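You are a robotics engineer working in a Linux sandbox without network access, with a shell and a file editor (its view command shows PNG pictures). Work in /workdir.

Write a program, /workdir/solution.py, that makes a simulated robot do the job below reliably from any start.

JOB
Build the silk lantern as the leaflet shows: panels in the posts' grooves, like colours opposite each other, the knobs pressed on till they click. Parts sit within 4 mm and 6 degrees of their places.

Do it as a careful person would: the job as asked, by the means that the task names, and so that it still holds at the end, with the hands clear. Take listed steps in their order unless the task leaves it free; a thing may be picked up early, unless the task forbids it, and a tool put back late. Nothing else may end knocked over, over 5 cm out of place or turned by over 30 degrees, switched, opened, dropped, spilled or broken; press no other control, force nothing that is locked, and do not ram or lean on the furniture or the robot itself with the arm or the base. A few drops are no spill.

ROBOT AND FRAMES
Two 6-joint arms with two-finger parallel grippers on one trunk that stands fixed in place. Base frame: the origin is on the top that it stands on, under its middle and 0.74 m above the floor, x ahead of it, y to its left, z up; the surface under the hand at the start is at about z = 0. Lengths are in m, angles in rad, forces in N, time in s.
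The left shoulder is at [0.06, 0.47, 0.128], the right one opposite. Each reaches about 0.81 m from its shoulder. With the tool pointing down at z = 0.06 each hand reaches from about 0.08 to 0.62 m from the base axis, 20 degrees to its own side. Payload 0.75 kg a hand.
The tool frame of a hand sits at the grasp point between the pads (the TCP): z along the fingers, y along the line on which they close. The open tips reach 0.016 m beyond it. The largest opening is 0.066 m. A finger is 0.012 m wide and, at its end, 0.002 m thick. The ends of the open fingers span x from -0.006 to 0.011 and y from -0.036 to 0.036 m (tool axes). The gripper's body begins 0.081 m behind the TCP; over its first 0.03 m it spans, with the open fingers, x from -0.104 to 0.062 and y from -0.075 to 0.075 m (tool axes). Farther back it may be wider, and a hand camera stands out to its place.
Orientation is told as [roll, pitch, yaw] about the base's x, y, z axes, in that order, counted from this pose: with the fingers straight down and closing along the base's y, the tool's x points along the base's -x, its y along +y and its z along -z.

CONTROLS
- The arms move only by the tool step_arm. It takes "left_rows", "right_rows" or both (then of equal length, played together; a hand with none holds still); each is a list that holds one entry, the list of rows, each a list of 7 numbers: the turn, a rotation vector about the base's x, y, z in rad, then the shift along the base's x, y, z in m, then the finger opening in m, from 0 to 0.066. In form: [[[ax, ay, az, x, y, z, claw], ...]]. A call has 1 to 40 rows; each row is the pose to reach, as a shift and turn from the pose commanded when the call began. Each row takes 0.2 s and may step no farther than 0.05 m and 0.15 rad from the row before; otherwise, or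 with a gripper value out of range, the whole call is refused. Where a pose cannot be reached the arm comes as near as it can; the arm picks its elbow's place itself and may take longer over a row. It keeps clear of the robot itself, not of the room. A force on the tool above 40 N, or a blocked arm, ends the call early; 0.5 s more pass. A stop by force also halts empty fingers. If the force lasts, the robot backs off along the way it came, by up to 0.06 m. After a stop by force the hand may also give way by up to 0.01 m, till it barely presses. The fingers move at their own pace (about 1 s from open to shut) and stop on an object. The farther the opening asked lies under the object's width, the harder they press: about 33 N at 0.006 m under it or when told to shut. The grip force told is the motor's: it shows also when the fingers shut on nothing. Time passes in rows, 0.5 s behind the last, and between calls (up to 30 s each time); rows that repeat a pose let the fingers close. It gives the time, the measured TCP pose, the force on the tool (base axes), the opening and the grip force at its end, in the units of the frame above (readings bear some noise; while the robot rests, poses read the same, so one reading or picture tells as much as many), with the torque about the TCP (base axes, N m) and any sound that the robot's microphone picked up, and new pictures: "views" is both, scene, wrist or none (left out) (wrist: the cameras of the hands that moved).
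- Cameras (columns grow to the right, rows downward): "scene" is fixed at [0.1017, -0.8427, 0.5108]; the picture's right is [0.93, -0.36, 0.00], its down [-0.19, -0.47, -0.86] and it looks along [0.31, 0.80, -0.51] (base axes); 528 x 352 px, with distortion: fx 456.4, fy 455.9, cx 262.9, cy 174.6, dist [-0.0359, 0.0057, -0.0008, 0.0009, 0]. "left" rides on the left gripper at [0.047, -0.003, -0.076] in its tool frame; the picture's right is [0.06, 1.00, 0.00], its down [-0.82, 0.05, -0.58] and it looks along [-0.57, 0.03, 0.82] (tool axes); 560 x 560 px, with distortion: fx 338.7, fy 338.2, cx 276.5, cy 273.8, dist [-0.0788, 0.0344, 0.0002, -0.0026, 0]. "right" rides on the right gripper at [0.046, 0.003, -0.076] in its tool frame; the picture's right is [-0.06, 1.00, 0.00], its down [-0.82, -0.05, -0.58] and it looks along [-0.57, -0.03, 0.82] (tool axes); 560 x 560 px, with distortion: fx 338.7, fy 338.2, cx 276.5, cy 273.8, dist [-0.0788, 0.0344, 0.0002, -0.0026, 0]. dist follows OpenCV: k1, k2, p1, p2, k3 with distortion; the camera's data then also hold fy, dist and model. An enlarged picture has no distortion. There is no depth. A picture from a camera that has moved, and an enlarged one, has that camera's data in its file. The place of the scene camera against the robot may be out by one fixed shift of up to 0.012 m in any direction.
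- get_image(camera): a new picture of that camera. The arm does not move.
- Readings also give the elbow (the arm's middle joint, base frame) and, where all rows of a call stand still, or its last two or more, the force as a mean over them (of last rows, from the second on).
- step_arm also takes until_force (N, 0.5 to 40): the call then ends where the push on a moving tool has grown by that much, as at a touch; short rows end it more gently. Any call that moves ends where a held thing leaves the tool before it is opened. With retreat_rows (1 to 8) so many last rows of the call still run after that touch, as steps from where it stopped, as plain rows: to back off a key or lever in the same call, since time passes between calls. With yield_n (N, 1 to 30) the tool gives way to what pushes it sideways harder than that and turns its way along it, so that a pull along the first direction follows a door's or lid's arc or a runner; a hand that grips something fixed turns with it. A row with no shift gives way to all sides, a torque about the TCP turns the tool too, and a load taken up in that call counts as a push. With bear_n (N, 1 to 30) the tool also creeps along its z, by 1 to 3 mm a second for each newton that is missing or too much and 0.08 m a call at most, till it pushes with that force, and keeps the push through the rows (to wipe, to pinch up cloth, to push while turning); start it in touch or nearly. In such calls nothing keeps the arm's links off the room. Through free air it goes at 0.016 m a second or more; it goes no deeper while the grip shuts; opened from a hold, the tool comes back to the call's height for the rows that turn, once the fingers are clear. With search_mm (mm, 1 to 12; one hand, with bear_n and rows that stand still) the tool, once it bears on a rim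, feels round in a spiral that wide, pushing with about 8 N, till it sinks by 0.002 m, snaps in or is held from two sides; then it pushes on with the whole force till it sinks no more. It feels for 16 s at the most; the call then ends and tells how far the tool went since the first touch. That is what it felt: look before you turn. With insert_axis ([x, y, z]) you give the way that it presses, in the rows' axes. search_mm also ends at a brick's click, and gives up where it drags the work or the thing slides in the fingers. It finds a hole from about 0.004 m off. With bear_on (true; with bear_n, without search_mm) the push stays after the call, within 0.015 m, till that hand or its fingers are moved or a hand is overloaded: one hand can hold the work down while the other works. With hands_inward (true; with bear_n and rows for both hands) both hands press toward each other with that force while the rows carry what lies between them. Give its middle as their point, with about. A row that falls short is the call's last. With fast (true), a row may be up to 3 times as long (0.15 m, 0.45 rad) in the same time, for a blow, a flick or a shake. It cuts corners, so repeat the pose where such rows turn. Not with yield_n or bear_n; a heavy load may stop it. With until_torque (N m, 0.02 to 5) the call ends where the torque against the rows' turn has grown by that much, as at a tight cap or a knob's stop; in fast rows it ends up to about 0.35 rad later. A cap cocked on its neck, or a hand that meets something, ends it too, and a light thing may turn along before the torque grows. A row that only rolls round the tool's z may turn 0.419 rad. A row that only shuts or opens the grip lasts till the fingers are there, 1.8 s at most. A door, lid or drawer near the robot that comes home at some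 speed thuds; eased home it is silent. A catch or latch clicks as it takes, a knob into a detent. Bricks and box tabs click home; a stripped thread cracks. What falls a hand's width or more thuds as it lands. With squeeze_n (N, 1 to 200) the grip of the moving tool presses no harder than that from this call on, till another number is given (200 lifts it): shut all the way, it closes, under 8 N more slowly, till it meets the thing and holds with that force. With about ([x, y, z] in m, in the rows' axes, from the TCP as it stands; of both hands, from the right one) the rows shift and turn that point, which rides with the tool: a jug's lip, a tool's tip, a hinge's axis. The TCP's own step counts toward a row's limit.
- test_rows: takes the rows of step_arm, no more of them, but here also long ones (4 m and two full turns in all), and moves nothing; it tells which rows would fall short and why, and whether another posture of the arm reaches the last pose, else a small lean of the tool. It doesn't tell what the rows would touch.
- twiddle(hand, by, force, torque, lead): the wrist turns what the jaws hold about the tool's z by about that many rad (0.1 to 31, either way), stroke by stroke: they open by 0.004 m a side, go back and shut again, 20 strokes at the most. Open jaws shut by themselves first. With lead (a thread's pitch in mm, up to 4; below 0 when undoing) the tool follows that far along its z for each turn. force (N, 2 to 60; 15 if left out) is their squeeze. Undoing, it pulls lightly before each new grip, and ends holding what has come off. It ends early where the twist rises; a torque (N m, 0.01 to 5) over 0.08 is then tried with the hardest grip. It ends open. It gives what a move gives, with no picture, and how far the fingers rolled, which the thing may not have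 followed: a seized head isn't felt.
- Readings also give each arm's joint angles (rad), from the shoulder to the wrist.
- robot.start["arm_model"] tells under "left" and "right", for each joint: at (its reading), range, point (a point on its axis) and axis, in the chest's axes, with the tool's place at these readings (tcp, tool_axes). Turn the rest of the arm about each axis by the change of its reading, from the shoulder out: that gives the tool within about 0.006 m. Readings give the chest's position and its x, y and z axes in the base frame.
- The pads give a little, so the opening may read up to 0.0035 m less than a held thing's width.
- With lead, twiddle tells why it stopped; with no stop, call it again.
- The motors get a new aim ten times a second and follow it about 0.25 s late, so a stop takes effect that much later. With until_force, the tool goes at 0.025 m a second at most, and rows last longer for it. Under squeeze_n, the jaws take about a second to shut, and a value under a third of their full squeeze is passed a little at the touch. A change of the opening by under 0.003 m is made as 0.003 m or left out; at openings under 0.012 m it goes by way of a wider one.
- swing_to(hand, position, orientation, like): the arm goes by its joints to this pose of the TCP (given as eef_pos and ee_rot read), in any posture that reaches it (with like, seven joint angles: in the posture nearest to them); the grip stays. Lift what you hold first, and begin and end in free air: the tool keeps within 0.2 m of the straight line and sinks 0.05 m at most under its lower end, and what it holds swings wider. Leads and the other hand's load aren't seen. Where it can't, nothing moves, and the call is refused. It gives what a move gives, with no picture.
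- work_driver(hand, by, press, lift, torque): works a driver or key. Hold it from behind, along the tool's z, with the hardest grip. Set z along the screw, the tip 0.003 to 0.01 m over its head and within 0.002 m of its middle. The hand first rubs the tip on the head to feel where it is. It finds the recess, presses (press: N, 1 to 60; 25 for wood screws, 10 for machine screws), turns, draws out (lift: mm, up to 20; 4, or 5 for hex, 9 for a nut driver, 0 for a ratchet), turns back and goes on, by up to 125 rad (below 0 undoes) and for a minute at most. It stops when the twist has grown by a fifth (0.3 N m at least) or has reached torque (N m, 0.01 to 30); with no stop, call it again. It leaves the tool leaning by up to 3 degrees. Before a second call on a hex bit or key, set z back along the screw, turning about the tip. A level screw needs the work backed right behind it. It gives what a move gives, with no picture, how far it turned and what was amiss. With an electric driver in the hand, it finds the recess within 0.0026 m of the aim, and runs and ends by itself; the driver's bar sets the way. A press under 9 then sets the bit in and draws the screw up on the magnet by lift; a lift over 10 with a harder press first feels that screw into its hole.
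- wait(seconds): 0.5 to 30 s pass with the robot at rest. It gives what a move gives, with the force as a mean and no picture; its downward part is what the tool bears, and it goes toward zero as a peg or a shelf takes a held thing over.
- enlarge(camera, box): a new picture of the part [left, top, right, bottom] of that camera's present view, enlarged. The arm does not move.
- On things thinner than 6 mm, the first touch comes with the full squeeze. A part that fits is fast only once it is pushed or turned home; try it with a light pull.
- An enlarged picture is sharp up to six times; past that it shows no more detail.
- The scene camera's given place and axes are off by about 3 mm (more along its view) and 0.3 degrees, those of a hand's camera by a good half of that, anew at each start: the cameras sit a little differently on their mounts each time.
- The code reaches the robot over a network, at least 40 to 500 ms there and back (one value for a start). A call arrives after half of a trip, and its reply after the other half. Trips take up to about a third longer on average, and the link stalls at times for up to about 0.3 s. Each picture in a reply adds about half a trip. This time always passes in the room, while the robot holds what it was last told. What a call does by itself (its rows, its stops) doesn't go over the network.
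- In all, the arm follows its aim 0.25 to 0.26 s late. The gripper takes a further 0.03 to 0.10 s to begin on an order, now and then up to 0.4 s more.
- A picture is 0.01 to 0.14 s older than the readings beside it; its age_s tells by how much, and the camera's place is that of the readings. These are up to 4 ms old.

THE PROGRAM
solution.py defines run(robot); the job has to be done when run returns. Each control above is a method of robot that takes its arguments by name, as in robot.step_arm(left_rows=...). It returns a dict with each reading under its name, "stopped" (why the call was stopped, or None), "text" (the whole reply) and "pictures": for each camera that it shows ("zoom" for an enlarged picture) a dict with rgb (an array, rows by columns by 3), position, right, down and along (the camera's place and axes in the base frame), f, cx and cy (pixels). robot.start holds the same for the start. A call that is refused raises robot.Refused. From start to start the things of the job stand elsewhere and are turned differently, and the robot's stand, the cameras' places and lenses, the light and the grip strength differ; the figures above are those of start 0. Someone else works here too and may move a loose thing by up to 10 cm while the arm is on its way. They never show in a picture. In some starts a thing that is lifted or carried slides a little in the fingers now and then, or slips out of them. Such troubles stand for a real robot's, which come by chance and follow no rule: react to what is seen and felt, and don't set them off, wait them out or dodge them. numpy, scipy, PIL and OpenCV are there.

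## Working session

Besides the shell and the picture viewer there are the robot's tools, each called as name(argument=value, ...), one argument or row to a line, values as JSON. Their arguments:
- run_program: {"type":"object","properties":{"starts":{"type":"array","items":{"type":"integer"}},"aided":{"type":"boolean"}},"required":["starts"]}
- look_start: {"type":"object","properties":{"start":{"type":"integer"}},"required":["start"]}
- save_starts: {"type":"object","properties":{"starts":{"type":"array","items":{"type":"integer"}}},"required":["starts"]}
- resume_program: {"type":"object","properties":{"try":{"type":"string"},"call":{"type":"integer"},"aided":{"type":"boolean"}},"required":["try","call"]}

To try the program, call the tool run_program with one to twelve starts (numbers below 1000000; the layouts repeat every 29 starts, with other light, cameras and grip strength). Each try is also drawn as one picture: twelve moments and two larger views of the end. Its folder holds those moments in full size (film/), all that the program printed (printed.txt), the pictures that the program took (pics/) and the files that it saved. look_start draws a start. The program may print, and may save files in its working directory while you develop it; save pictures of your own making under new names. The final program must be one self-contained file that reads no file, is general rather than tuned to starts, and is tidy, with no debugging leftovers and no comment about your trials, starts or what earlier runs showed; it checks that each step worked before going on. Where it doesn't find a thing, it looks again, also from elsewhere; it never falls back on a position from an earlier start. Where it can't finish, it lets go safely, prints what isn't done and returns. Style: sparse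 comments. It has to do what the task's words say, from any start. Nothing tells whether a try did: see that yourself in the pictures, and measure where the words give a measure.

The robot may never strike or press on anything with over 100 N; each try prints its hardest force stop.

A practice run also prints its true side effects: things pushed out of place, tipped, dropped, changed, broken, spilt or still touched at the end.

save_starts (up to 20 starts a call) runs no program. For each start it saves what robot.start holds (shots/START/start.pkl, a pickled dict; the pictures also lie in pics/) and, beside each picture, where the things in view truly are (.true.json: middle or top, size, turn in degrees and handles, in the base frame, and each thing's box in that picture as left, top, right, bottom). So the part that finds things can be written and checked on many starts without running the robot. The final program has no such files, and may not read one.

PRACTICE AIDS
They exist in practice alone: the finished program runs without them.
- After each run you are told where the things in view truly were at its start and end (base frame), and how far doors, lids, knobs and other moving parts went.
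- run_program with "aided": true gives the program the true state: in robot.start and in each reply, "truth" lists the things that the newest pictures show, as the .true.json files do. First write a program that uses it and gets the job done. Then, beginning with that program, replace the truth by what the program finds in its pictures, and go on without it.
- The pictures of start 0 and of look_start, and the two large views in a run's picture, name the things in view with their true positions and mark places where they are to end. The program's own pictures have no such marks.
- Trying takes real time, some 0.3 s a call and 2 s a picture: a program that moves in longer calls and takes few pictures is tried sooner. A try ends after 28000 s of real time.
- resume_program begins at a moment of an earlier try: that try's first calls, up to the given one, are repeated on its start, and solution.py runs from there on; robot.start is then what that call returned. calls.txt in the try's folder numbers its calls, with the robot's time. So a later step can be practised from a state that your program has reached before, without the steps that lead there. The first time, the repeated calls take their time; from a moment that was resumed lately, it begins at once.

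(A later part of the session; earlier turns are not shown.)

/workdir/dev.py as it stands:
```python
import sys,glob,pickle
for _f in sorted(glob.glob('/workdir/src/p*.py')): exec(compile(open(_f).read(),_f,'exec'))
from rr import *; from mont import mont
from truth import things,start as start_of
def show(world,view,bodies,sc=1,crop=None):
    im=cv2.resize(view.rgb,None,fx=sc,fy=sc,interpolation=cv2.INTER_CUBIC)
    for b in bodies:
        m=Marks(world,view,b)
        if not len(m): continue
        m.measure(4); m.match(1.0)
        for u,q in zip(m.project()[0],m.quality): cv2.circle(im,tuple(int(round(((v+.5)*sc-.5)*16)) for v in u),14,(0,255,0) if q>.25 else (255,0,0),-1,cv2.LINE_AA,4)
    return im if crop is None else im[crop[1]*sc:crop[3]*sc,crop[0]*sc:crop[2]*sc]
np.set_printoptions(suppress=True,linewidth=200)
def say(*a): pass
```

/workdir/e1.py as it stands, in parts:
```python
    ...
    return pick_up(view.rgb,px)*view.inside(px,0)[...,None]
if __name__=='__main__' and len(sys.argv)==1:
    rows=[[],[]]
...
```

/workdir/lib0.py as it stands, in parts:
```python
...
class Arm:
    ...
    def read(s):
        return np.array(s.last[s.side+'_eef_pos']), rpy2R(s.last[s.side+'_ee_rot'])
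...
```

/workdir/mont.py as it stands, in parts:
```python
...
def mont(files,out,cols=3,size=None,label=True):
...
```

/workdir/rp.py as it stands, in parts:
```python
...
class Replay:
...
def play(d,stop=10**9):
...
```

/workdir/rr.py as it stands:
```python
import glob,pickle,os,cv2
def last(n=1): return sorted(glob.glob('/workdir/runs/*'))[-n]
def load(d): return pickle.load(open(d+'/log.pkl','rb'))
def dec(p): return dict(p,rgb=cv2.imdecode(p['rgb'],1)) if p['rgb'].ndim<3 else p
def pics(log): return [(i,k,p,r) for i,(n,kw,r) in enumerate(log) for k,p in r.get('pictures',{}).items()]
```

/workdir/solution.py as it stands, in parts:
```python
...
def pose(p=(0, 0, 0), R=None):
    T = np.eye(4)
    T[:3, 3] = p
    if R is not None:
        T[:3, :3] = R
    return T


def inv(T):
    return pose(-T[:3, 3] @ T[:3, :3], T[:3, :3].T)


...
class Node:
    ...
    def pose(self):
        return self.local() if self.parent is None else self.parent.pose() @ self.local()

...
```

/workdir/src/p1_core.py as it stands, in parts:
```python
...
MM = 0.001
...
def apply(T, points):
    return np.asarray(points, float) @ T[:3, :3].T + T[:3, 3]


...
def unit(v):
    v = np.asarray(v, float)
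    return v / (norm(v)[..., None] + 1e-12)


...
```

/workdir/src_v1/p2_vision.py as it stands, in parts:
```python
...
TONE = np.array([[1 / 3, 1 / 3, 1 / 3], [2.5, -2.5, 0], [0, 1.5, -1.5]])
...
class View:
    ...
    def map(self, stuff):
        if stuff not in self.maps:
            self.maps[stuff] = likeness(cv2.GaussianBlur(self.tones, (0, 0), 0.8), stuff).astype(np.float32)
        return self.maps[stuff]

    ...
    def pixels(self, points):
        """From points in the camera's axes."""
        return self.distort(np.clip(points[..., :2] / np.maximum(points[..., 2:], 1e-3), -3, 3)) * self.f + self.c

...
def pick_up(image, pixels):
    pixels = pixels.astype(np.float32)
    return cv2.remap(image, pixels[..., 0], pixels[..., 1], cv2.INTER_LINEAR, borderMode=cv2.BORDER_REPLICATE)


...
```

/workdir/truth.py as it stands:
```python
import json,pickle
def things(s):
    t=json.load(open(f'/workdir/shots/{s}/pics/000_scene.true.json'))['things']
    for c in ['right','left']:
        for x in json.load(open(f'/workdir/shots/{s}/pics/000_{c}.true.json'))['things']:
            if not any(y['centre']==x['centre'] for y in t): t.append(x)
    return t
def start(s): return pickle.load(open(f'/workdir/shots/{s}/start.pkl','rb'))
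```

```bash
cd /workdir && cat src/p5_grasps.py src/p6_job.py devlog.py
```

```text
# ---------------------------------------------------------------- grips and seats

class Kind:
    """How one kind of part is held and seated. Lengths are given in mm."""

    def __init__(self, width, open_by, squeeze, lift, entry, within, probe, feet, turns, sights):
        self.probe, self.sights = probe * MM, [np.array(points) * MM for points in sights]
        self.width, self.open, self.squeeze, self.lift = width * MM, min(WIDE, (width + open_by) * MM), squeeze, lift * MM
        self.entry, self.within, self.feet, self.turns = entry, within * MM, np.array(feet) * MM, turns


POST_TOP = SOCKET_FLOOR + POST_WOOD
PIN_TOP = SOCKET_FLOOR + POST_TIP
KINDS = {
    'candle': Kind(38, 24, 20, 35, BASE_TOP, 0.5, 6, [(0, 0, 0)], 24, [square(22, 0)]),
    'post': Kind(20, 16, 30, 36, BASE_TOP, 0.45, 5.5, square(10, 0), 1, [square(16, 0)]),
    'panel': Kind(5, 22, 30, 40, POST_TOP, 0.4, 4.2, [(-48, 0, 0), (48, 0, 0)], 2, [square(16, 0, (-54, 0)), square(16, 0, (54, 0))]),
    'frame': Kind(28, 24, 200, 35, PIN_TOP, 0.7, 10, square(54, 0), 4, []),
    'knob': Kind(22, 20, 30, 30, PIN_TOP, 0.6, 6, [(0, 0, 0)], 24, [square(16, 0)]),
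}


def grasp(point, yaw, lean, overlap):
    """The tool's pose in a part, with the fingertips overlap beyond the point. Lengths in mm.

    At yaw 0 the camera is on the part's -x side; a lean above 0 tips the hand away from that side.
    """
    R = rot_z(yaw) @ rot_y(lean * DEG) @ TOOL_DOWN
    return pose((rot_z(yaw) @ point - R @ (2.5, 0, 16 - overlap)) * MM, R)


def grasps(name):
    """The ways to hold a part for seating it, each with a cost."""
    turns = {'post': 4}.get(name, KINDS[name].turns)
    for k, lean in itertools.product(range(turns), (0, -8, 8, -15, 15, -23, 23, -32, 32, -42, 42, -52, 52)):
        yaw, cost = 2 * np.pi * k / turns, (lean / 20) ** 2
        if name == 'candle':
            yield grasp((0, 0, 37), yaw, lean, 9), 0.5 * cost
        elif name == 'post':
            yield grasp((0, 0, 123), yaw, lean, 12), cost
        elif name == 'knob':
            yield grasp((0, 0, 18), yaw, lean, 7), 0.5 * cost
        elif name == 'panel':
            if abs(lean) <= 15:
                yield grasp((-33 if lean > 10 else -27, 0, 109.5), yaw, lean, 11), cost * 2
        else:
            for side, (x, extra) in itertools.product((-54, 54), ((-22, 0), (-5, 0.5))):
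                yield grasp((x, side, 7), yaw, lean, 4.5), cost + extra


def side_grasps():
    """The ways to hold a panel by a side bar, which leave its top to the other hand."""
    for yaw, lean, z in itertools.product((0, np.pi), (10, 22, 35, 45, 55, 65, 78), (55, 75, 100)):
        for sign in (-1, 1):
            if (lean < 30) == (z > 90):
                yield grasp((43.5 * sign, 0, z), yaw, lean * sign, 14), 0.1 * (z < 70)


class Seat:
    """A place in the lantern. It follows the posts that it hangs on."""

    def __init__(self, base, name, T, posts=()):
        self.base, self.name, self.T, self.posts = base, name, T, posts
        self.part = self.opposite = None

    def supports(self):
        return [seat.part for seat in self.posts]

    def pose(self, depth=0.0):
        """The posts give way to a part that is well inside."""
        T = self.base.pose() @ self.T
        if not self.posts or depth > 0.02:
            return T
        height = KINDS[self.name].entry - SOCKET_FLOOR
        tops = apply(inv(T), [apply(seat.part.pose(), Z * height) for seat in self.posts])[:, :2]
        meant = apply(inv(self.T), [seat.T[:3, 3] for seat in self.posts])[:, :2]
        twist = np.sum(meant[:, 0] * tops[:, 1] - meant[:, 1] * tops[:, 0]) / (np.sum(meant ** 2) + 1e-6)
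        return T @ pose(np.r_[tops.mean(0), 0], rot_z(twist))

    def depth(self):
        return KINDS[self.name].entry - self.T[2, 3]


def lantern_seats(base):
    turns = [rot_z(k * np.pi / 2) for k in range(4)]
    posts = [Seat(base, 'post', pose(c + Z * SOCKET_FLOOR, R)) for c, R in zip(CORNERS, turns)]
    panels = [Seat(base, 'panel', pose(R @ (0, -PITCH, BASE_TOP), R), (posts[k], posts[k - 3])) for k, R in enumerate(turns)]
    for k, seat in enumerate(panels):
        seat.opposite = panels[k - 2]
    knobs = [Seat(base, 'knob', pose(c + Z * (POST_TOP + FRAME_H)), (post,)) for c, post in zip(CORNERS, posts)]
    return [Seat(base, 'candle', pose(Z * SOCKET_FLOOR)), *posts, *panels, Seat(base, 'frame', pose(Z * POST_TOP), posts), *knobs]


class Reach:
    """Judges upright strokes of a hand, remembering what it has worked out."""

    def __init__(self, arm):
        self.arm, self.strains, self.frees = arm, {}, {}

    def strain(self, T, height):
        key = (T.round(3) + 0.0).tobytes(), height
        if key not in self.strains:
            low = self.arm.strain(T)
            self.strains[key] = max(low, self.arm.strain(shifted(T, Z * height))) if low < np.inf else low
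        return self.strains[key]

    def free(self, T, height, opening, part, need=3 * MM):
        key = (T.round(3) + 0.0).tobytes(), height
        if key not in self.frees:
            qs = self.arm.line(T, shifted(T, Z * height))
            self.frees[key] = qs is not None and self.arm.clearance(qs, [part], opening, floor=-3 * MM).min() > need
        return self.frees[key]


def placings(reach, G, seats):
    """For a grasp: (strain, seat, turn of the part in it, the tool's pose there), for each way that is in reach."""
    for seat, T in seats:
        turns = KINDS[seat.name].turns
        for k in range(turns):
            turn = pose(R=rot_z(2 * np.pi * k / turns))
            tool = T @ turn @ G
            strain = reach.strain(tool, seat.depth() + HOVER)
            if strain < np.inf:
                yield strain, seat, turn, tool


HOVER = 0.03


def plans(arm, part, seats, T=None, limit=np.inf):
    """Each (grasp, seat, turn) that takes a part from T to a seat, best first; without T, from anywhere."""
    kind, reach, options, given = KINDS[part.name], Reach(arm), [], set()
    seats = [(seat, seat.pose()) for seat in seats]
    for G, cost in grasps(part.name):
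        if T is not None:
            cost += reach.strain(T @ G, kind.lift)
        if cost < limit:
            options += [(cost + strain, G, *rest) for strain, *rest in placings(reach, G, seats)]
    for cost, G, seat, turn, tool in sorted(options, key=lambda option: option[0]):
        if cost < limit and id(G) not in given and (T is None or reach.free(T @ G, kind.lift, kind.open, part)) \
                and reach.free(tool, seat.depth() + HOVER, kind.width + 10 * MM, part, 1.5 * MM):
            given.add(id(G))
            yield G, seat, turn


def meeting(giver, taker, part, options):
    """Where one hand can hold a panel out to the other: (the giver's grasp, its joint angles there, the taker's plan)."""
    kind, mine, yours = KINDS['panel'], Reach(giver), Reach(taker)
    places = [pose((x, y, z), rot_z(yaw * DEG)) for x, y, z, yaw in
              itertools.product((0.2, 0.27, 0.34), (-0.09, -0.04, 0.02, 0.08), (0.06, 0.11, 0.16), range(0, 360, 20))]
    sides = [(side, cost + mine.strain(part.pose() @ side, kind.lift)) for side, cost in side_grasps()]
    sides = [(side, cost) for side, cost in sides if cost < np.inf and mine.free(part.pose() @ side, kind.lift, kind.open, part)]
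    for G, seat, turn in options:
        stroke = np.array([shifted(G, Z * z) for z in (0, 0.03, 0.06)])
        apart = [(side, cost) for side, cost in sides if
                 min(gaps(shape, stroke @ T, giver.hand(side, kind.open)).min() for shape, T in taker.hand(pose(), kind.open)) > 0.022]
        pairs = [(cost + yours.strain(H @ G, 0.045) + mine.strain(H @ side, 0.0), side, H)
                 for side, cost in apart for H in places if yours.strain(H @ G, 0.045) < np.inf]
        for cost, side, H in sorted(pairs, key=lambda pair: pair[0]):
            if cost > 4 or not yours.free(H @ G, 0.06, kind.open, part, 0.016):
                continue
            q = giver.tool.joints_for(H @ side, 0.03)
            if q is not None and giver.clearance([q], load=(part, inv(side)), floor=0.03)[0] > 0.03:
                with giver.imagine(q, kind.width):
                    if Reach(taker).free(H @ G, 0.06, kind.open, part, 0.014):
                        return side, q, (G, seat, turn)
    return None


# ---------------------------------------------------------------- the job

class Dropped(Trouble):
    """The part is not in the hand."""


SEATED = {'candle': spread((0.2, 0.2, 1), (0.4, 0.4, 1)), 'post': spread((0.2, 0.2, 0.8), (0.25, 0.25, 0.2)),
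          'panel': spread((0.3, 0.1, 0.3), (0.6, 0.5, 0.3)), 'frame': spread((0.2, 0.2, 0.5), (0.7, 0.7, 0.4)),
          'knob': spread((1, 1, 1), (0.6, 0.6, 0.5))}
SLID = spread((0.1, 2.5, 0.1), (1.5, 0.05, 2))
BLURRED = spread((0.3, 0.5, 0.3), (0.1, 0.1, 0.3))
LEANING = {name: spread((0.5, 0, 0), 0) * (name == 'panel') for name in KINDS}
NUDGED = spread((0.01, 0.01, 0.3), (0.5, 0.5, 0.01))


class Builder(Scene):

    def built(self):
        return [self.base] + [seat.part for seat in self.seats if seat.part]

    # ------------------------------------------------------------ taking

    def take(self, arm, part, G):
        """Picks a part up by the grasp G. False if it turns out to be elsewhere."""
        kind = KINDS[part.name]
        arm.claw = kind.open
        reach = Reach(arm)
        height = next((h for h in (0.06, 0.045) if reach.strain(part.pose() @ G, h) < 2
                       and reach.free(part.pose() @ G, h, kind.open, part)), kind.lift)
        arm.travel(arm.tool.joints_for(shifted(part.pose() @ G, Z * height)))
        for height in (0.022, 0.0):
            before = part.pose()
            score = self.track([arm.look()], [part], [LEANING[part.name] + ON_TABLE * k for k in (0.3, 1, 2.5)])
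            if score is not None and score < 1.1 or norm((part.pose() - before)[:3, 3]) > 0.02:
                arm.rise(0.04)
                return False
            arm.straight(shifted(part.pose() @ G, Z * (height + 3 * MM)), 0.008)
        miss = arm.settle(part.pose() @ G, np.zeros((1, 3)), 0.9 * MM, 3)
        arm.grip(0.0, kind.squeeze)
        say('grip', part.name, arm.opening / MM, miss / MM, (inv(G) @ inv(part.pose()) @ arm.pose())[:3, 3] / MM)
        if abs(arm.opening - kind.width + MM) > 3.2 * MM:
            arm.grip(kind.open)
            arm.rise(0.05)
            return False
        self.hold(arm, part, G)
        return True

    def hold(self, arm, part, G):
        """Takes a part to be where the closed pads put it."""
        seen, meant = inv(arm.pose()) @ part.pose(), inv(G)
        slide = (seen @ G)[:3, 3] * (1, 0, 1)
        tip = turn_of(seen @ G)[1]
        self.world.place(part, arm.tool, pose(slide, rot_y(tip)) @ meant, np.zeros(6))
        loose = 1.5 if part.name in ('knob', 'candle') else 0.3
        self.world.doubt(part, spread((loose, 1, 0.3), (0.8, 0.3, 0.8)), G)
        arm.held = part

    def check_grip(self, arm):
        if arm.opening < KINDS[arm.held.name].width - 3.8 * MM:
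            raise Dropped('the %s slipped out' % arm.held.name)

    def let_go(self, arm, by=0.012):
        part, arm.held = arm.held, None
        self.world.place(part, None, part.pose(), spread(1, 1.5))
        arm.grip(min(WIDE, KINDS[part.name].width + by))

    # ------------------------------------------------------------ seating

    def steady(self):
        """A post that nothing touches stands upright in its socket."""
        for seat in self.seats:
            if seat.name == 'post' and seat.part:
                off = inv(seat.T) @ seat.part.T
                top = apply(off, Z * POST_WOOD) * (1, 1, 0)
                foot = np.clip(top, -0.6 * MM, 0.6 * MM)
                R = rot_of(np.cross(Z, np.clip(top - foot, -3 * MM, 3 * MM)) * 0.4 / POST_WOOD) @ rot_z(np.clip(yaw_of(off), -0.05, 0.05))
                self.world.place(seat.part, self.base, seat.T @ pose(foot, R), SEATED['post'])

    def landmarks(self, but=()):
        return [part for part in self.built() if part.name not in ('panel', 'knob') and part not in but]

    def inspect(self):
        """Measures the lantern from above."""
        arm = self.right
        arm.claw = WIDE
        view = self.peek(arm, apply(self.base.pose(), Z * POST_TOP), 0.27, within=25 * DEG, ignore=self.built())
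        self.steady()
        self.track([view], self.landmarks(), [NUDGED * k for k in (1, 5, 16)])
        fit(self.world, [arm.zoom(apply(self.base.pose(), square(0.07, POST_TOP)))], self.landmarks())
        say('inspect', [np.r_[apply(inv(s.T) @ s.part.T, Z * POST_WOOD)[:2] / MM, yaw_of(inv(s.T) @ s.part.T) / DEG] for s in self.seats[1:5]])

    def gauge(self, arm, whole=False):
        """Finds how a panel sits between the pads, from its top corners or also the near foot.

        Gives the enlarged views and how far the corners were off.
        """
        part, world = arm.held, self.world
        near = np.sign(apply(inv(part.pose()), arm.camera.pose()[:3, 3])[0])
        corners = (np.array([(-48, 0, 114), (48, 0, 114), (48, 0, 0)]) * (near, 1, 1) * MM)[:2 + whole]
        zooms = [arm.zoom(apply(part.pose(), [corner]), 130) for corner in corners]
        if not all(zooms):
            raise Trouble('the panel has swung out of view')
        ways, misses, scores = map(np.array, zip(*(bar_end(zoom, part, corner, free) for zoom, corner, free in zip(zooms, corners, (1, 0, 1)))))
        say('  gauge', misses / MM, scores)
        if whole or np.abs(misses).max() > 0.6 * MM:
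            world.doubt(part, SLID * (1, 1, 1, 1, 0, 1), inv(part.T) @ pose(Z * 6 * MM))
            A = adjoint(inv(part.pose()) @ arm.camera.pose()) @ world.relative(part, arm.camera)
            world.update(np.c_[np.cross(corners, ways), ways] @ A, misses, np.where(scores > 1.05, 0.1, 2) * MM)
        return zooms, np.abs(misses).max() if scores.min() > 0.9 else np.inf

    def sight(self, arm, seat, close=True, touching=False, whole=False):
        """Measures the held part and its seat. Gives how far a panel's corners were off."""
        part, kind, world = arm.held, KINDS[seat.name], self.world
        self.check_grip(arm)
        view, pads = arm.look(), inv(part.T) @ pose(Z * 6 * MM)
        self.steady()
        fixed = self.landmarks(but=seat.supports() if touching else ())
        self.track([view], fixed, [NUDGED * k for k in (1, 5, 16)])
        zooms, off = [], 0
        if seat.name == 'panel':
            if part.pose()[2, 3] > BASE_TOP + 0.04:
                zooms, off = self.gauge(arm, whole)
        else:
            self.track([view], [part], [SLID * k for k in (0.6, 1.5, 4)], pads, 1.65)
        if close:
            marks = Marks(world, view, part).points
            zooms += [arm.zoom(apply(part.pose(), points)) for points in kind.sights
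                      if not whole and (norm(marks - points.mean(0)) < np.ptp(points[:, 0])).any()]
            world.doubt(part, BLURRED * ((1, 0, 1, 0, 1, 0) if seat.name == 'panel' else 1), pads)
            world.doubt(self.base, NUDGED)
            fine = fit(world, [zoom for zoom in zooms if zoom], fixed + [part])
            say('  zoom', [(b.name, *f) for b, f in fine.items() if f[1]])
        say('sight', turn_of(part.T @ self.G) / DEG, (part.T @ self.G)[:3, 3] / MM)
        return off

    def seat_it(self, arm, seat, turn):
        part, kind = arm.held, KINDS[seat.name]

        def aim(depth, offset=np.eye(4)):
            return shifted(seat.pose(depth) @ offset @ turn @ inv(part.T), Z * (seat.depth() - depth))

        def sunk():
            return seat.depth() - apply(inv(seat.pose()) @ part.pose(), kind.feet)[:, 2].max()

        def state():
            return apply(inv(seat.pose() @ turn) @ part.pose(), kind.feet[:2]) / MM - (kind.feet[:2] + Z * seat.depth()) / MM

        def line_up(attempt):
            if seat.name == 'panel':
                for k in range(6):
                    arm.straight(aim(-HOVER - 4 * MM, pose((0, 0.019 + 0.006 * (k % 3), 0))))
                    if self.sight(arm, seat, whole=True) < 0.4 * MM and k:
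                        break
                else:
                    raise Trouble('cannot tell how the panel sits in the hand')
                arm.straight(aim(-HOVER), 0.006)
                self.sight(arm, seat, False)
                arm.settle(aim(-0.026), apply(part.T, kind.feet), MM, 4)
            for height in (9 * MM, 4 * MM):
                arm.straight(aim(-height), 0.004)
                self.sight(arm, seat)
                if sunk() < -height - 4 * MM:
                    return False
            x, y, yaw = RNG.normal(size=3) * np.clip(attempt - 1, 0, 3) * (0.17 * MM, 0.17 * MM, 0.15 * DEG)
            miss = arm.settle(aim(-1.8 * MM, pose((x, y, 0), rot_z(yaw))), apply(part.T, kind.feet), kind.within)
            say('settled', seat.name, attempt, miss / MM, state())
            return True

        def lower(depth, first):
            arm.straight(shifted(arm.pose(), Z * (sunk() - depth)) if first else aim(depth), 0.0015 if depth < 0.015 else 0.004, learn=0)
            felt = sunk()
            self.sight(arm, seat, False, touching=True)
            say('  stage', depth / MM, felt / MM, sunk() / MM, state())
            return sunk() > 0.95 * depth - 2 * MM and (depth > 0.015 or felt - sunk() < 1.5 * MM)

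        height = 0.04 if arm.strain(aim(-0.04)) < 1.5 else HOVER
        arm.travel(arm.tool.joints_for(aim(-height)))
        stages = [d for d in np.array([kind.probe / MM, kind.probe / MM + 4, 15, 50]) * MM if d < seat.depth() - 3 * MM] + [seat.depth()]
        for attempt in range(10):
            self.sight(arm, seat, False)
            if line_up(attempt) and all(lower(depth, depth == stages[0]) for depth in stages):
                break
            arm.rise(sunk() + (HOVER if seat.name == 'panel' else 0.012), 0.004)
        else:
            raise Trouble('the %s does not go in' % seat.name)
        if seat.name == 'knob':
            self.press(arm)

    def press(self, arm):
        """Pushes straight down, harder step by step, until something clicks."""
        start = T = arm.pose()
        for _ in range(14):
            T = shifted(T, (start - arm.pose())[:3, 3] * (0.6, 0.6, 0) - Z * 2 * MM)
            free = arm.follow([arm.tool.joints_for(T)], step=0.003, learn=0, rest=1)
            heard = arm.reply.get('heard')
            say('press', (arm.pose() - start)[:3, 3] / MM, arm.reply['right_ft_force'])
            if heard or not free:
                break
        if not arm.in_step:
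            arm.resume()
        arm.follow([arm.q], learn=0)
        if not heard:
            raise Trouble('the knob did not click')

    def leave(self, arm, seat, turn):
        part = arm.held
        self.let_go(arm)
        self.world.place(part, self.base, inv(self.base.pose()) @ seat.pose() @ turn, SEATED[seat.name])
        seat.part = part
        arm.rise(0.05, 0.008)
        view = arm.look()
        self.steady()
        self.track([view], self.landmarks(), [NUDGED * k for k in (1, 5, 16)])
        score = self.track([view], [part], [np.zeros(6)])
        say('seated', seat.name, score, turn_of(inv(seat.T @ turn) @ part.T) / DEG, (inv(seat.T @ turn) @ part.T)[:3, 3] / MM)

    # ------------------------------------------------------------ from hand to hand

    def pass_over(self, part, side, q, G):
        """The left hand fetches a panel and holds it out to the right one."""
        left, right, kind = self.left, self.right, KINDS['panel']
        say('pass', left.tool.pose_at(q)[:3, 3], side[:3, 2], side[:3, 3], G[:3, 2], G[:3, 3])
        if not self.take(left, part, side):
            return False
        left.rise(kind.lift, 0.006)
        self.check_grip(left)
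        left.travel(q)
        self.check_grip(left)
        self.world.doubt(part, SLID, side)
        if not self.take(right, part, G):
            raise Trouble('the right hand missed the panel')
        left.held = None
        left.grip(kind.open)
        left.straight(left.pose() @ pose(-Z * 0.06))
        self.park(left)
        return True

    # ------------------------------------------------------------ the steps

    def install(self, name):
        arm = self.right
        if name in ('panel', 'frame'):
            self.inspect()
        seats = [seat for seat in self.seats if seat.name == name and not seat.part]
        loose = [part for part in self.all(name) if part not in self.built()]
        part = min(loose, key=lambda part: norm(part.pose()[:3, 3] - arm.chain.shoulder))
        if name == 'panel':
            seats = [seat for seat in seats if seat.opposite.part and seat.opposite.part.shape is part.shape] \
                or [seat for seat in seats if not seat.opposite.part]
        plan = next(plans(arm, part, seats, part.pose(), 1.5 if name == 'panel' else np.inf), None)
        meet = None
        if not plan and name == 'panel':
            self.park(arm)
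            meet = meeting(self.left, arm, part, plans(arm, part, seats))
            plan = meet[2] if meet else next(plans(arm, part, seats, part.pose()), None)
        if not plan:
            raise Trouble('cannot get the ' + name)
        self.G, seat, turn = plan
        say('plan', name, self.G[:3, 2])
        if meet:
            if not self.pass_over(part, *meet[:2], self.G):
                raise Trouble('missed the ' + name)
        else:
            if not self.take(arm, part, self.G):
                raise Trouble('missed the ' + name)
            arm.rise(KINDS[name].lift, 0.006)
        self.check_grip(arm)
        self.seat_it(arm, seat, turn)
        self.leave(arm, seat, turn)

    def build(self):
        self.survey()
        self.seats = lantern_seats(self.base)
        for seat in self.seats:
            self.install(seat.name)
        for arm in (self.right, self.left):
            self.park(arm)


def run(robot):
    try:
        Builder(robot).build()
    except Trouble as trouble:
        print('Not done:', trouble)


import pickle as _pk, traceback as _tb, time as _time
_out=[]; _st={}
def _f(x):
    if isinstance(x,(float,np.floating)): return '%.2f'%x
    if isinstance(x,(list,tuple,np.ndarray)): return '['+' '.join(_f(y) for y in x)+']'
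    return str(x)
def say(*a):
    r=_st.get('r'); _out.append('%d t%.0f '%(len(r.log)-1,r.clock)+' '.join(_f(x) for x in a)) if r else print(*map(_f,a))
class Log:
    def __init__(s,robot): s.r=robot; s.log=[('start',{},robot.start)]; s.start=robot.start; s.Refused=robot.Refused; s.clock=0
    def __getattr__(s,n):
        f=getattr(s.r,n)
        def g(**kw):
            try: r=f(**kw)
            except s.Refused as e: say('REFUSED',n,str(e)[:200]); s.log.append((n,kw,{'refused':str(e)})); raise
            s.clock=r.get('clock',s.clock); k=dict(r); k['pictures']={c:dict(p,rgb=cv2.imencode('.png',np.ascontiguousarray(p['rgb']))[1]) for c,p in r.get('pictures',{}).items()}
            s.log.append((n,kw,k))
            if r.get('stopped') or r.get('heard') or 'out of reach' in r.get('text',''): say('!!',n,r.get('stopped'),r.get('heard'),'OUT OF REACH' if 'out of reach' in r['text'] else '')
            return r
        return g
    def save(s): _pk.dump(s.log,open('log.pkl','wb'))
_run=run
def run(robot):
    r=_st['r']=Log(robot); t0=_time.process_time()
    try: _run(r)
    except Exception: say(_tb.format_exc()); print(_tb.format_exc()[-600:])
    say('cpu',_time.process_time()-t0); r.save(); open('say.txt','w').write('\n'.join(_out)+'\n')
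```

```bash
cd /workdir && cat ov.py rp.py snap.py e2.py sl.sh sm.py | head -220; ls runs | tail -8; du -sh runs; df -h . | tail -1
```

```text
# usage: ov.py run size cols idx...   idx or idx:k (k-th view of the last fit at that call); r prefix raw picture
exec(open('rp.py').read().replace("exec(open('dev.py').read())","exec(open('dev.py').read()); exec(open(sys.argv[1]+'/solution.py').read().split('import pickle as _pk')[0])"))
d=sys.argv[1]; size,cols=int(sys.argv[2]),int(sys.argv[3]); want=sys.argv[4:]; idx=[int(w.lstrip('r').split(':')[0]) for w in want]
ims={}; R=[]
_fit=fit
def fit(world,views,bodies):
    r=_fit(world,views,bodies); i=R[0].i
    if i in idx and views: ims[i]=[show(world,v,bodies) for v in views]
    return r
_i=Replay.__init__
def ii(s,*a): _i(s,*a); R.append(s)
Replay.__init__=ii
L=load(d)
if any(w[0]!='r' for w in want): play(d,max(i for i,w in zip(idx,want) if w[0]!='r'))
out=[]
for w,i in zip(want,idx):
    try: im=(dec(list(L[i][2]['pictures'].values())[0])['rgb'] if w[0]=='r' or i not in ims else ims[i][int((w+':0').split(':')[1])]).copy()
    except Exception as e: im=np.zeros((560,560,3),np.uint8); print('no',w)
    cv2.putText(im,w,(5,20),0,.7,(255,255,0),2); out.append(im)
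mont(out,'v/a.png',cols,size)
exec(open('dev.py').read())
import traceback
class End(Exception): pass
class Replay:
    class Refused(Exception): pass
    def __init__(s,d,stop=10**9):
        s.L=load(d); s.i=0; s.stop=stop; s.start=s.L[0][2]
    def __getattr__(s,n):
        def g(**kw):
            if n=='test_rows': raise End('test_rows')
            s.i+=1
            if s.i>=len(s.L) or s.i>s.stop: raise End('end of log %d'%s.i)
            m,k,r=s.L[s.i]
            if m!=n: raise End('mismatch at %d: %s vs %s'%(s.i,n,m))
            if 'refused' in r: raise s.Refused(r['refused'])
            return dict(r,pictures={c:dec(p) for c,p in r.get('pictures',{}).items()})
        return g
def play(d,stop=10**9):
    global RNG
    RNG=np.random.default_rng(0)
    r=Replay(d,stop); b=Builder(r)
    try: b.build()
    except End as e: print(e)
    except Trouble as e: print('Trouble',e, r.i); b.tb=e.__traceback__
    return b
# usage: snap.py run name : pickles world + pictures at each close sight of that kind of part
exec(open('rp.py').read().replace("exec(open('dev.py').read())","exec(open('dev.py').read()); exec(open(sys.argv[1]+'/solution.py').read().split('import pickle as _pk')[0])"))
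import os
d,name=sys.argv[1:3]; os.makedirs('snaps',exist_ok=True)
_s=Builder.sight
def sight(self,arm,seat,close=True,touching=False):
    i=self.robot.i
    if seat.name==name: blob=pickle.dumps((self.world,arm.camera,arm.held,self.base,self.landmarks(but=seat.supports() if touching else ()),self.G))
    _s(self,arm,seat,close,touching)
    if seat.name==name: pickle.dump((blob,d,i+1,self.robot.i,touching),open('snaps/%s_%s_%03d.pkl'%(name,d[5:],i+1),'wb'))
Builder.sight=sight
play(d)
import sys; sys.argv.append('x')
exec(open('e1.py').read())
def bar_end(view, T, corner, joint, free):
    """How far a held panel's corner lies from its place, across the line of sight.

    The panel is seen edge-on, as a strip. A joint shows 9 mm before each top corner; at a free corner the strip ends.
    """
    T = inv(view.pose()) @ T
    ray = corner - inv(T)[:3, 3]
    way = unit(np.cross(Y, ray))
    way *= np.sign(way @ (corner - Z * PANEL_H / 2 if free else np.sign(corner[0]) * X))
    s, y = np.arange(-160, 161) * MM / 8, np.arange(-32, 33) * MM / 8
    pixels = view.pixels(apply(T, corner + s[:, None, None] * way + y[:, None] * Y))
    tones = cv2.GaussianBlur(pick_up(view.tones, pixels), (0, 0), 1.5)
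    across = norm(np.gradient(cv2.blur(tones, (7, 1)), axis=0)[:, [22, 32, 42]]).min(1)
    along = norm(np.gradient(cv2.blur(tones, (1, 7)), axis=1))
    sides = np.minimum(along[:, 6:18].max(1), along[:, 47:59].max(1))
    peaks = across * (across >= cv2.dilate(across, np.ones((5, 1)))[:, 0])
    def level(values, at, span=1):
        values = cv2.blur(values / (values + 0.012), (1, span))[:, 0]
        return np.interp(s + at, s, values)
    score = level(peaks, 0)
    if joint:
        gap = (apply(pose(), corner - np.sign(corner[0]) * X * 9 * MM) - corner + ray)
        at = gap @ way * norm(ray) / (gap @ unit(ray))
        score = score + 0.6 * level(cv2.dilate(across, np.ones((7, 1)))[:, 0], at)
    if free:
        score = score + level(sides, -2.2 * MM, 24) - level(sides, 2.2 * MM, 24)
    score = np.where((peaks > 0.002) & view.inside(pixels[:, 32], 12), score - 0.5 * (s / 0.02) ** 2, -1)
    best = score.argmax()
    return way, s[best], score[best], score[np.abs(s - s[best]) > 1.5 * MM].max()
rows=[[],[],[]]
for f in sorted(glob.glob('snaps/panel*')):
    world,cam,part,base,fixed,G,views,touch=get(f)
    if len(views)<3 or len(rows[0])>=20 or int(f[-7:-4]) in (197,220,236,282,293,305,319,381,387,402,427,441): continue
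    eye=apply(inv(part.pose()),cam.pose()[:3,3]); sx=np.sign(eye[0])
    for row,(c,j,fr) in zip(rows,(((sx*48,0,0),0,1),((-sx*48,0,114),1,1),((sx*48,0,114),1,0))):
        c=np.array(c)*MM
        v=max(views,key=lambda v:v.f[0]*v.inside(v.pixels(apply(inv(v.pose())@part.pose(),c)),20))
        way,s,a,b=bar_end(v,part.pose(),c,j,fr)
        px=v.pixels(apply(inv(v.pose())@part.pose(),c+np.arange(16,-16,-1/7)[:,None,None]*MM*way+np.arange(-5.5,5.5,1/7)[:,None]*MM*Y))
        im=pick_up(v.rgb,px).copy(); r=int(np.clip(112-s/MM*7,0,223)); im[r,:14]=im[r,-14:]=(0,255,0)
        cv2.putText(im,f[-7:-4]+'t'*touch,(2,12),0,.45,(255,255,0),1); cv2.putText(im,'%.1f %.1f'%(a,b),(2,218),0,.5,(0,255,255),1); row.append(im)
cv2.imwrite('v/a.png',np.vstack([np.hstack(r) for r in rows])[:,:,::-1])
# usage: sl.sh dir from to [exclude] : say lines between two calls
awk -v a=$2 -v b=$3 '$1>=a && $1<=b' runs/$1/say.txt | grep -v -E "${4:-track base|zoom}" | cut -d' ' -f1,3- | sed 's/\.\([0-9]\)[0-9]/.\1/g; s/-0\.0/0/g; s/0\.0/0/g; s/  */ /g; s/[][]//g' | cut -c1-120
# compact summary of runs: sm.py prefix...
import sys,glob,re
for pre in sys.argv[1:]:
  for d in sorted(glob.glob('runs/%s*'%pre)):
    try: L=open(d+'/say.txt').read().split('\n')
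    except Exception: print(d,'no log'); continue
    out=[]; 
    for l in L:
        w=l.split()
        if len(w)<3: continue
        if w[2]=='plan': out.append(w[3][:2])
        elif w[2]=='pass': out[-1]+='H'
        elif w[2]=='settled': out[-1]+='.'
        elif w[2]=='!!' and 'snap' not in l: out.append('<%s %s>'%(w[0],' '.join(x for x in w[4:] if x!='None')[:32]))
        elif w[2]=='REFUSED': out.append('<%s refused>'%w[0])
        elif w[2]=='note': out.append('<%s %s>'%(w[0],' '.join(w[3:])[:50]))
        elif w[2]=='cpu': out.append('%s/%s'%(w[0],w[1]))
    print(d[5:],' '.join(out))
025_start0
025_start1
025_start3
025_start4
025_start5
025_start6
025_start7
025_start8
3.2G	runs
/dev/vda        252G  4.7G   77G   6% /
```

```bash
cd /workdir && ./sl.sh 025_start0 366 408 'track|zoom'; echo; ./sl.sh 025_start3 262 300 'track|zoom'
```

```text
bash: ./sl.sh: Permission denied
bash: ./sl.sh: Permission denied
```

```bash
cd /workdir && chmod +x *.sh; ./sl.sh 025_start0 366 408 'track|zoom'; echo; ./sl.sh 025_start3 262 300 'track|zoom'
```

```text
369 grip panel 3.4 0.6 0.6 0.4 1.5
376 gauge 1.2 -1.1 1.9 1.4
376 sight 0 -0.3 0 -1.6 0 -2.2
381 gauge 2.2 0 0.7 1.7 1.4 1.3
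381 sight 0 -0.3 0.1 -0.5 -0.1 -5.7
386 gauge -2.1 0 0 1.7 1.3 1.2
386 sight 0.1 0 0.1 -1.4 0 -2.9
391 gauge 0.8 0 0 2.1 1.4 1.2
391 sight 0.1 -0.1 0.1 -1.0 0 -4.0
396 gauge 1.1 0.7 0 1.8 1.3 1.3
396 sight 0 -0.6 0.1 0 0 -5.4
401 gauge -2.0 0 0 1.7 1.3 1.2
401 sight 0 -0.3 0.1 -0.6 0 -2.9
406 gauge 0 -0.7 0 1.9 1.3 1.3
406 sight 0.1 0 0.1 -1.4 0 -2.9
406 cpu 146.4

263 gauge -4.7 0 8.6 1.9 1.4 1.2
263 sight 0.1 0.2 0.2 -0.1 0.2 -2.5
268 gauge 0 0.8 0 2.0 1.3 1.2
268 sight 0.2 -0.2 0.3 0.7 0.3 -2.5
273 gauge 0 0 0 2.0 1.3 1.2
273 sight 0.2 -0.2 0.3 0.7 0.3 -2.5
277 gauge 7.6 0 1.8 1.3
277 sight 0.2 -5.4 0.3 0.7 0.3 -4.5
283 gauge 4.7 -1.5 1.8 1.3
285 sight 0.3 -8.5 0.2 -0.7 0.2 -5.5
289 gauge 4.1 0.1 1.8 1.3
289 sight 0.3 -11.4 0.2 -0.3 0.2 -6.8
294 gauge 6.3 0 -15.1 1.7 1.3 0.4
294 sight 0.5 -18.0 0.6 -1.0 0 -5.6
299 gauge 2.6 -0.8 -1.7 1.6 1.4 0.7
299 sight 0.5 -18.9 0.5 -1.2 0 -7.4
300 !! step_arm None None OUT OF REACH
```

```bash
cd /workdir && rm -f v/a.png && OMP_NUM_THREADS=1 python3 ov.py runs/025_start3 330 4 r270 r271 r275 r276 r280 r282 r287 r288
```

```text
no r280
```

View /workdir/v/a.png

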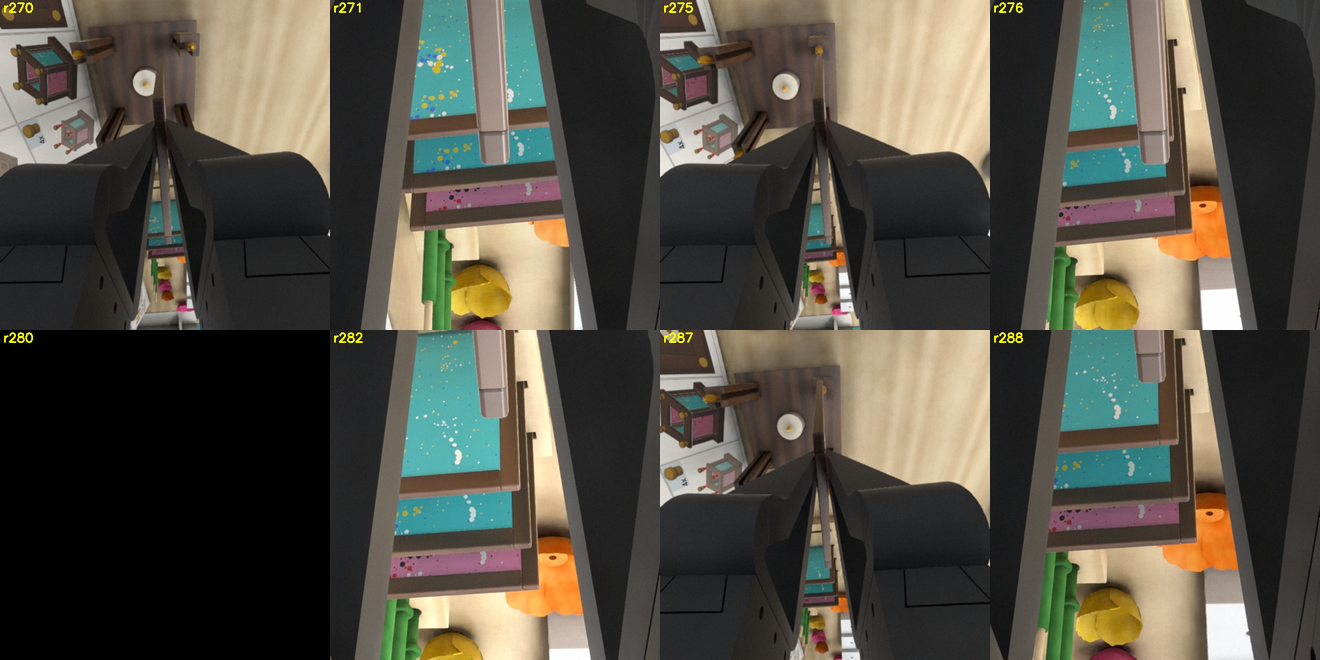

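```bash
cd /workdir && rm -f v/a.png && ./sl.sh 025_start1 405 440 'track|zoom|sight' && python3 - <<'E'
exec(open('rr.py').read())
for d,idx in (('runs/025_start0',range(374,392)),('runs/025_start1',range(418,437))):
    L=load(d); print([(i,L[i][0][:3]) for i in idx])
E
```

```text
406 grip panel 3.4 0.3 -0.3 -0.2 -0.6
413 gauge -0.1 -0.8 1.7 1.4
418 gauge -0.1 0 -0.6 2.1 1.4 1.3
423 gauge 0 0 0 2.2 1.4 1.3
427 gauge 5.3 0 1.9 1.4
435 gauge -9.7 -1.7 1.7 1.4
[(374, 'get'), (375, 'enl'), (376, 'enl'), (377, 'ste'), (378, 'get'), (379, 'enl'), (380, 'enl'), (381, 'enl'), (382, 'ste'), (383, 'get'), (384, 'enl'), (385, 'enl'), (386, 'enl'), (387, 'ste'), (388, 'get'), (389, 'enl'), (390, 'enl'), (391, 'enl')]
[(418, 'enl'), (419, 'ste'), (420, 'get'), (421, 'enl'), (422, 'enl'), (423, 'enl'), (424, 'ste'), (425, 'get'), (426, 'enl'), (427, 'enl'), (428, 'ste'), (429, 'ste'), (430, 'ste'), (431, 'ste'), (432, 'ste'), (433, 'get'), (434, 'enl'), (435, 'enl'), (436, 'enl')]
```

```bash
cd /workdir && rm -f v/a.png && python3 - <<'E'
exec(open('dev.py').read())
out=[]
for d,idx in (('runs/025_start0',(379,384,389,394)),('runs/025_start1',(416,421,426,434))):
    L=load(d)
    for i in idx:
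        im=dec(list(L[i][2]['pictures'].values())[0])['rgb'].copy(); cv2.putText(im,str(i),(5,20),0,.7,(255,255,0),2); out.append(im)
mont(out,'v/a.png',4,330)
E
```

```text
(no output)
```

View /workdir/v/a.png

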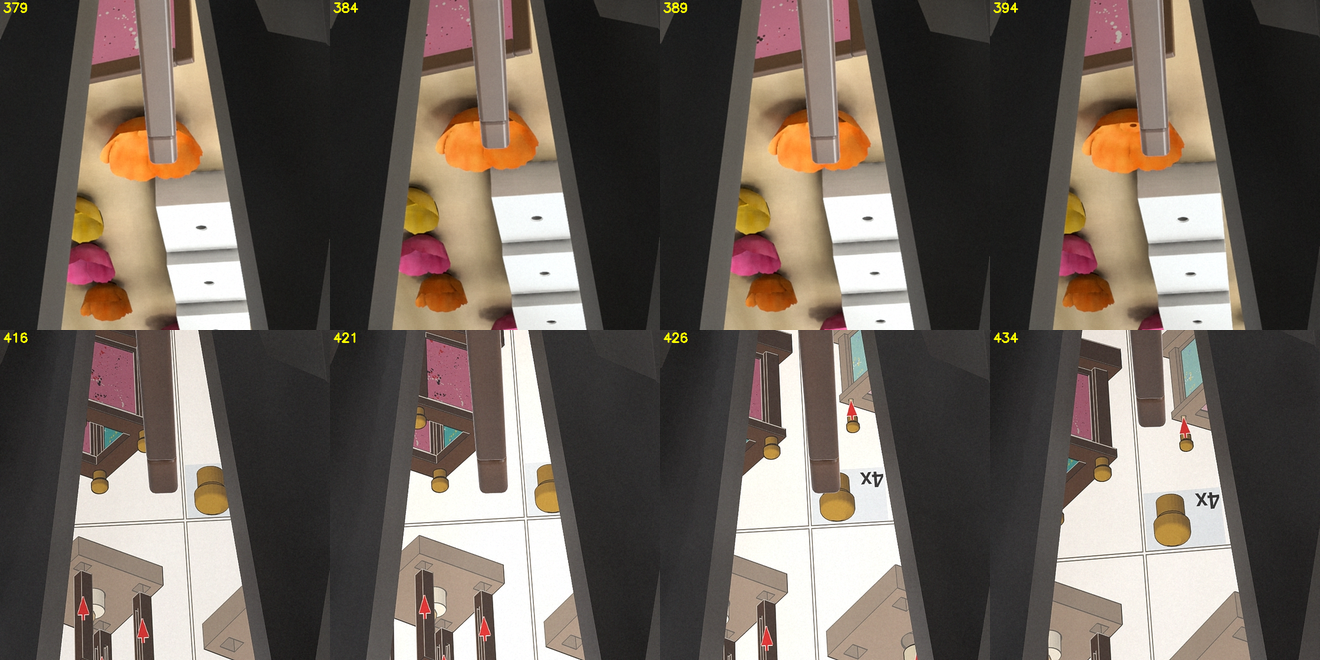

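```bash
cd /workdir && mkdir -p pat && cat > pat.py <<'E'
# usage: pat.py run : dumps rectified corner patches
exec(open('rp.py').read().replace("exec(open('dev.py').read())","exec(open('dev.py').read()); exec(open(sys.argv[1]+'/solution.py').read().split('import pickle as _pk')[0])"))
d=sys.argv[1]; out=[]; R=[]
_i=Replay.__init__
def ii(s,*a): _i(s,*a); R.append(s)
Replay.__init__=ii
_b=bar_end
def bar_end(view,panel,corner,free,*a):
    r=_b(view,panel,corner,free,*a)
    out.append(dict(i=R[0].i,rgb=view.rgb,f=view.f,c=view.c,k=view.k,T=inv(view.pose())@panel.pose(),corner=corner,free=free,old=r[1:],run=d[5:]))
    return r
play(d)
pickle.dump(out,open('pat/%s.pkl'%d[5:],'wb')); print(d,len(out))
E
export OMP_NUM_THREADS=1; (for r in 024_start2 025_start0 025_start3; do python3 pat.py runs/$r | tail -2; done) & (for r in 025_start5 025_start1; do python3 pat.py runs/$r | tail -2; done); wait
```

```text
runs/024_start2 170
Trouble cannot get the knob 975
runs/025_start5 225
Trouble cannot tell how the panel sits in the hand 406
runs/025_start0 64
Trouble cannot tell how the panel sits in the hand 319
runs/025_start3 35
Trouble the panel does not go in 711
runs/025_start1 176
```

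```bash
cd /workdir && cat > e3.py <<'E'
exec(open('dev.py').read())
import glob
class V(View):
    def __init__(s,d):
        s.rgb=d['rgb']; s.f,s.c,s.k=d['f'],d['c'],d['k']; s.size=np.array(s.rgb.shape[1::-1]); s.image=s.rgb.astype(np.float32)+10
        s.tones=np.log(s.image)@TONE.T.astype(np.float32)
    def pose(s): return np.eye(4)
class Pn:
    def __init__(s,T): s.T=T
    def pose(s): return s.T
D=[d for f in sorted(glob.glob('pat/*.pkl')) for d in pickle.load(open(f,'rb'))]
for d in D: d['kind']='B' if not d['corner'][2] else 'F' if d['free'] else 'N'
def patch(d,s=None,px=6,lo=-24,hi=12,txt=''):
    v=V(d); c=d['corner']; ray=c-inv(d['T'])[:3,3]; way=unit(np.cross(Y,ray)); way*=np.sign(way[0]*c[0])
    p=v.pixels(apply(d['T'],c+np.arange(hi,lo,-1/px)[:,None,None]*MM*way+np.arange(-5.5,5.5,1/px)[:,None]*MM*Y))
    im=pick_up(v.rgb,p).copy(); im=np.clip(im*(150/np.percentile(im[:,22:44],70)),0,255).astype(np.uint8) if im[:,22:44].mean()<90 else im
    if s is not None: r=int(np.clip((hi-s/MM)*px,0,len(im)-1)); im[r,:12]=im[r,-12:]=(0,255,0)
    cv2.putText(im,d['run'][-1]+':%d'%d['i'],(1,12),0,.42,(255,255,0),1); cv2.putText(im,txt,(1,len(im)-4),0,.42,(0,255,255),1)
    return im
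def sheet(rows):
    n=max(map(len,rows)); cv2.imwrite('v/a.png',np.vstack([np.hstack(r+[r[0]*0]*(n-len(r))) for r in rows if r])[:,:,::-1])
if __name__=='__main__' and len(sys.argv)>1:
    rows=[]
    for k in 'FNB':
        L=[d for d in D if d['kind']==k]; print(k,len(L)); L=[L[i] for i in np.linspace(0,len(L)-1,21).astype(int)]
        rows.append([patch(d,d['old'][0],txt='%.1f'%d['old'][1]) for d in L])
    sheet(rows)
E
rm -f v/a.png; python3 e3.py x
```

```text
F 291
N 291
B 88
```

View /workdir/v/a.png

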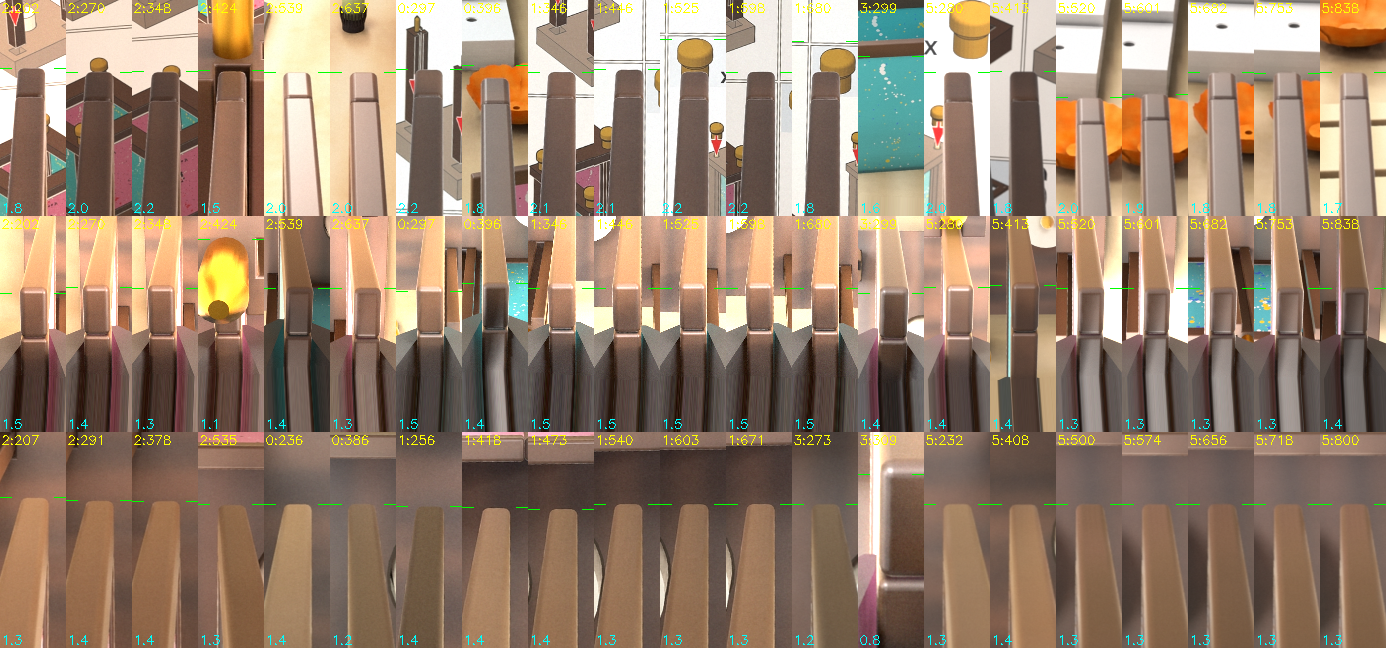

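```bash
cd /workdir && cat > e4.py <<'E'
import sys; a=sys.argv[1:]; sys.argv=sys.argv[:1]
exec(open('e3.py').read())
def big(d,px=14,lo=-12,hi=4):
    v=V(d); c=d['corner']; eye=inv(d['T'])[:3,3]; ray=c-eye; way=unit(np.cross(Y,ray)); way*=np.sign(way[0]*c[0])
    p=v.pixels(apply(d['T'],c+np.arange(hi,lo,-1/px)[:,None,None]*MM*way+np.arange(-5.5,5.5,1/px)[:,None]*MM*Y))
    im=pick_up(v.rgb,p).copy(); im=np.clip(im*(150/np.percentile(im[:,50:100],70)),0,255).astype(np.uint8)
    n=np.cross(way,Y)
    for y,col in ((-2.5,(0,255,0)),(2.5,(0,255,0))):
        for A,B,cl in (((-48,y,114),(48,y,114),col),((48,y,114),(48,y,0),(255,0,0)),((-48,y,114),(-48,y,0),(255,0,0)),((-48,y,0),(48,y,0),(0,0,255))):
            for t in np.linspace(0,1,70):
                P=(np.array(A)*(1-t)+np.array(B)*t)*MM; Q=eye+(P-eye)*((c-eye)@n)/((P-eye)@n)-c
                cv2.circle(im,(int((Q[1]/MM+5.5)*px),int((hi-Q@way/MM)*px)),1,cl,-1)
    cv2.putText(im,d['run'][-1]+':%d y%.1f'%(d['i'],eye[1]/MM),(1,12),0,.45,(255,255,0),1); return im
rows=[[],[],[]]
for w in a:
    r,i=w.split(':')
    for row,k in zip(rows,'FNB'):
        L=[d for d in D if d['kind']==k and d['run'][-1]==r]; row.append(big(min(L,key=lambda d:abs(d['i']-int(i)))))
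sheet(rows)
E
rm -f v/a.png; python3 e4.py 5:500 5:574 5:656 5:800 0:391 0:236 1:423 2:291 3:273
```

```text
(no output)
```

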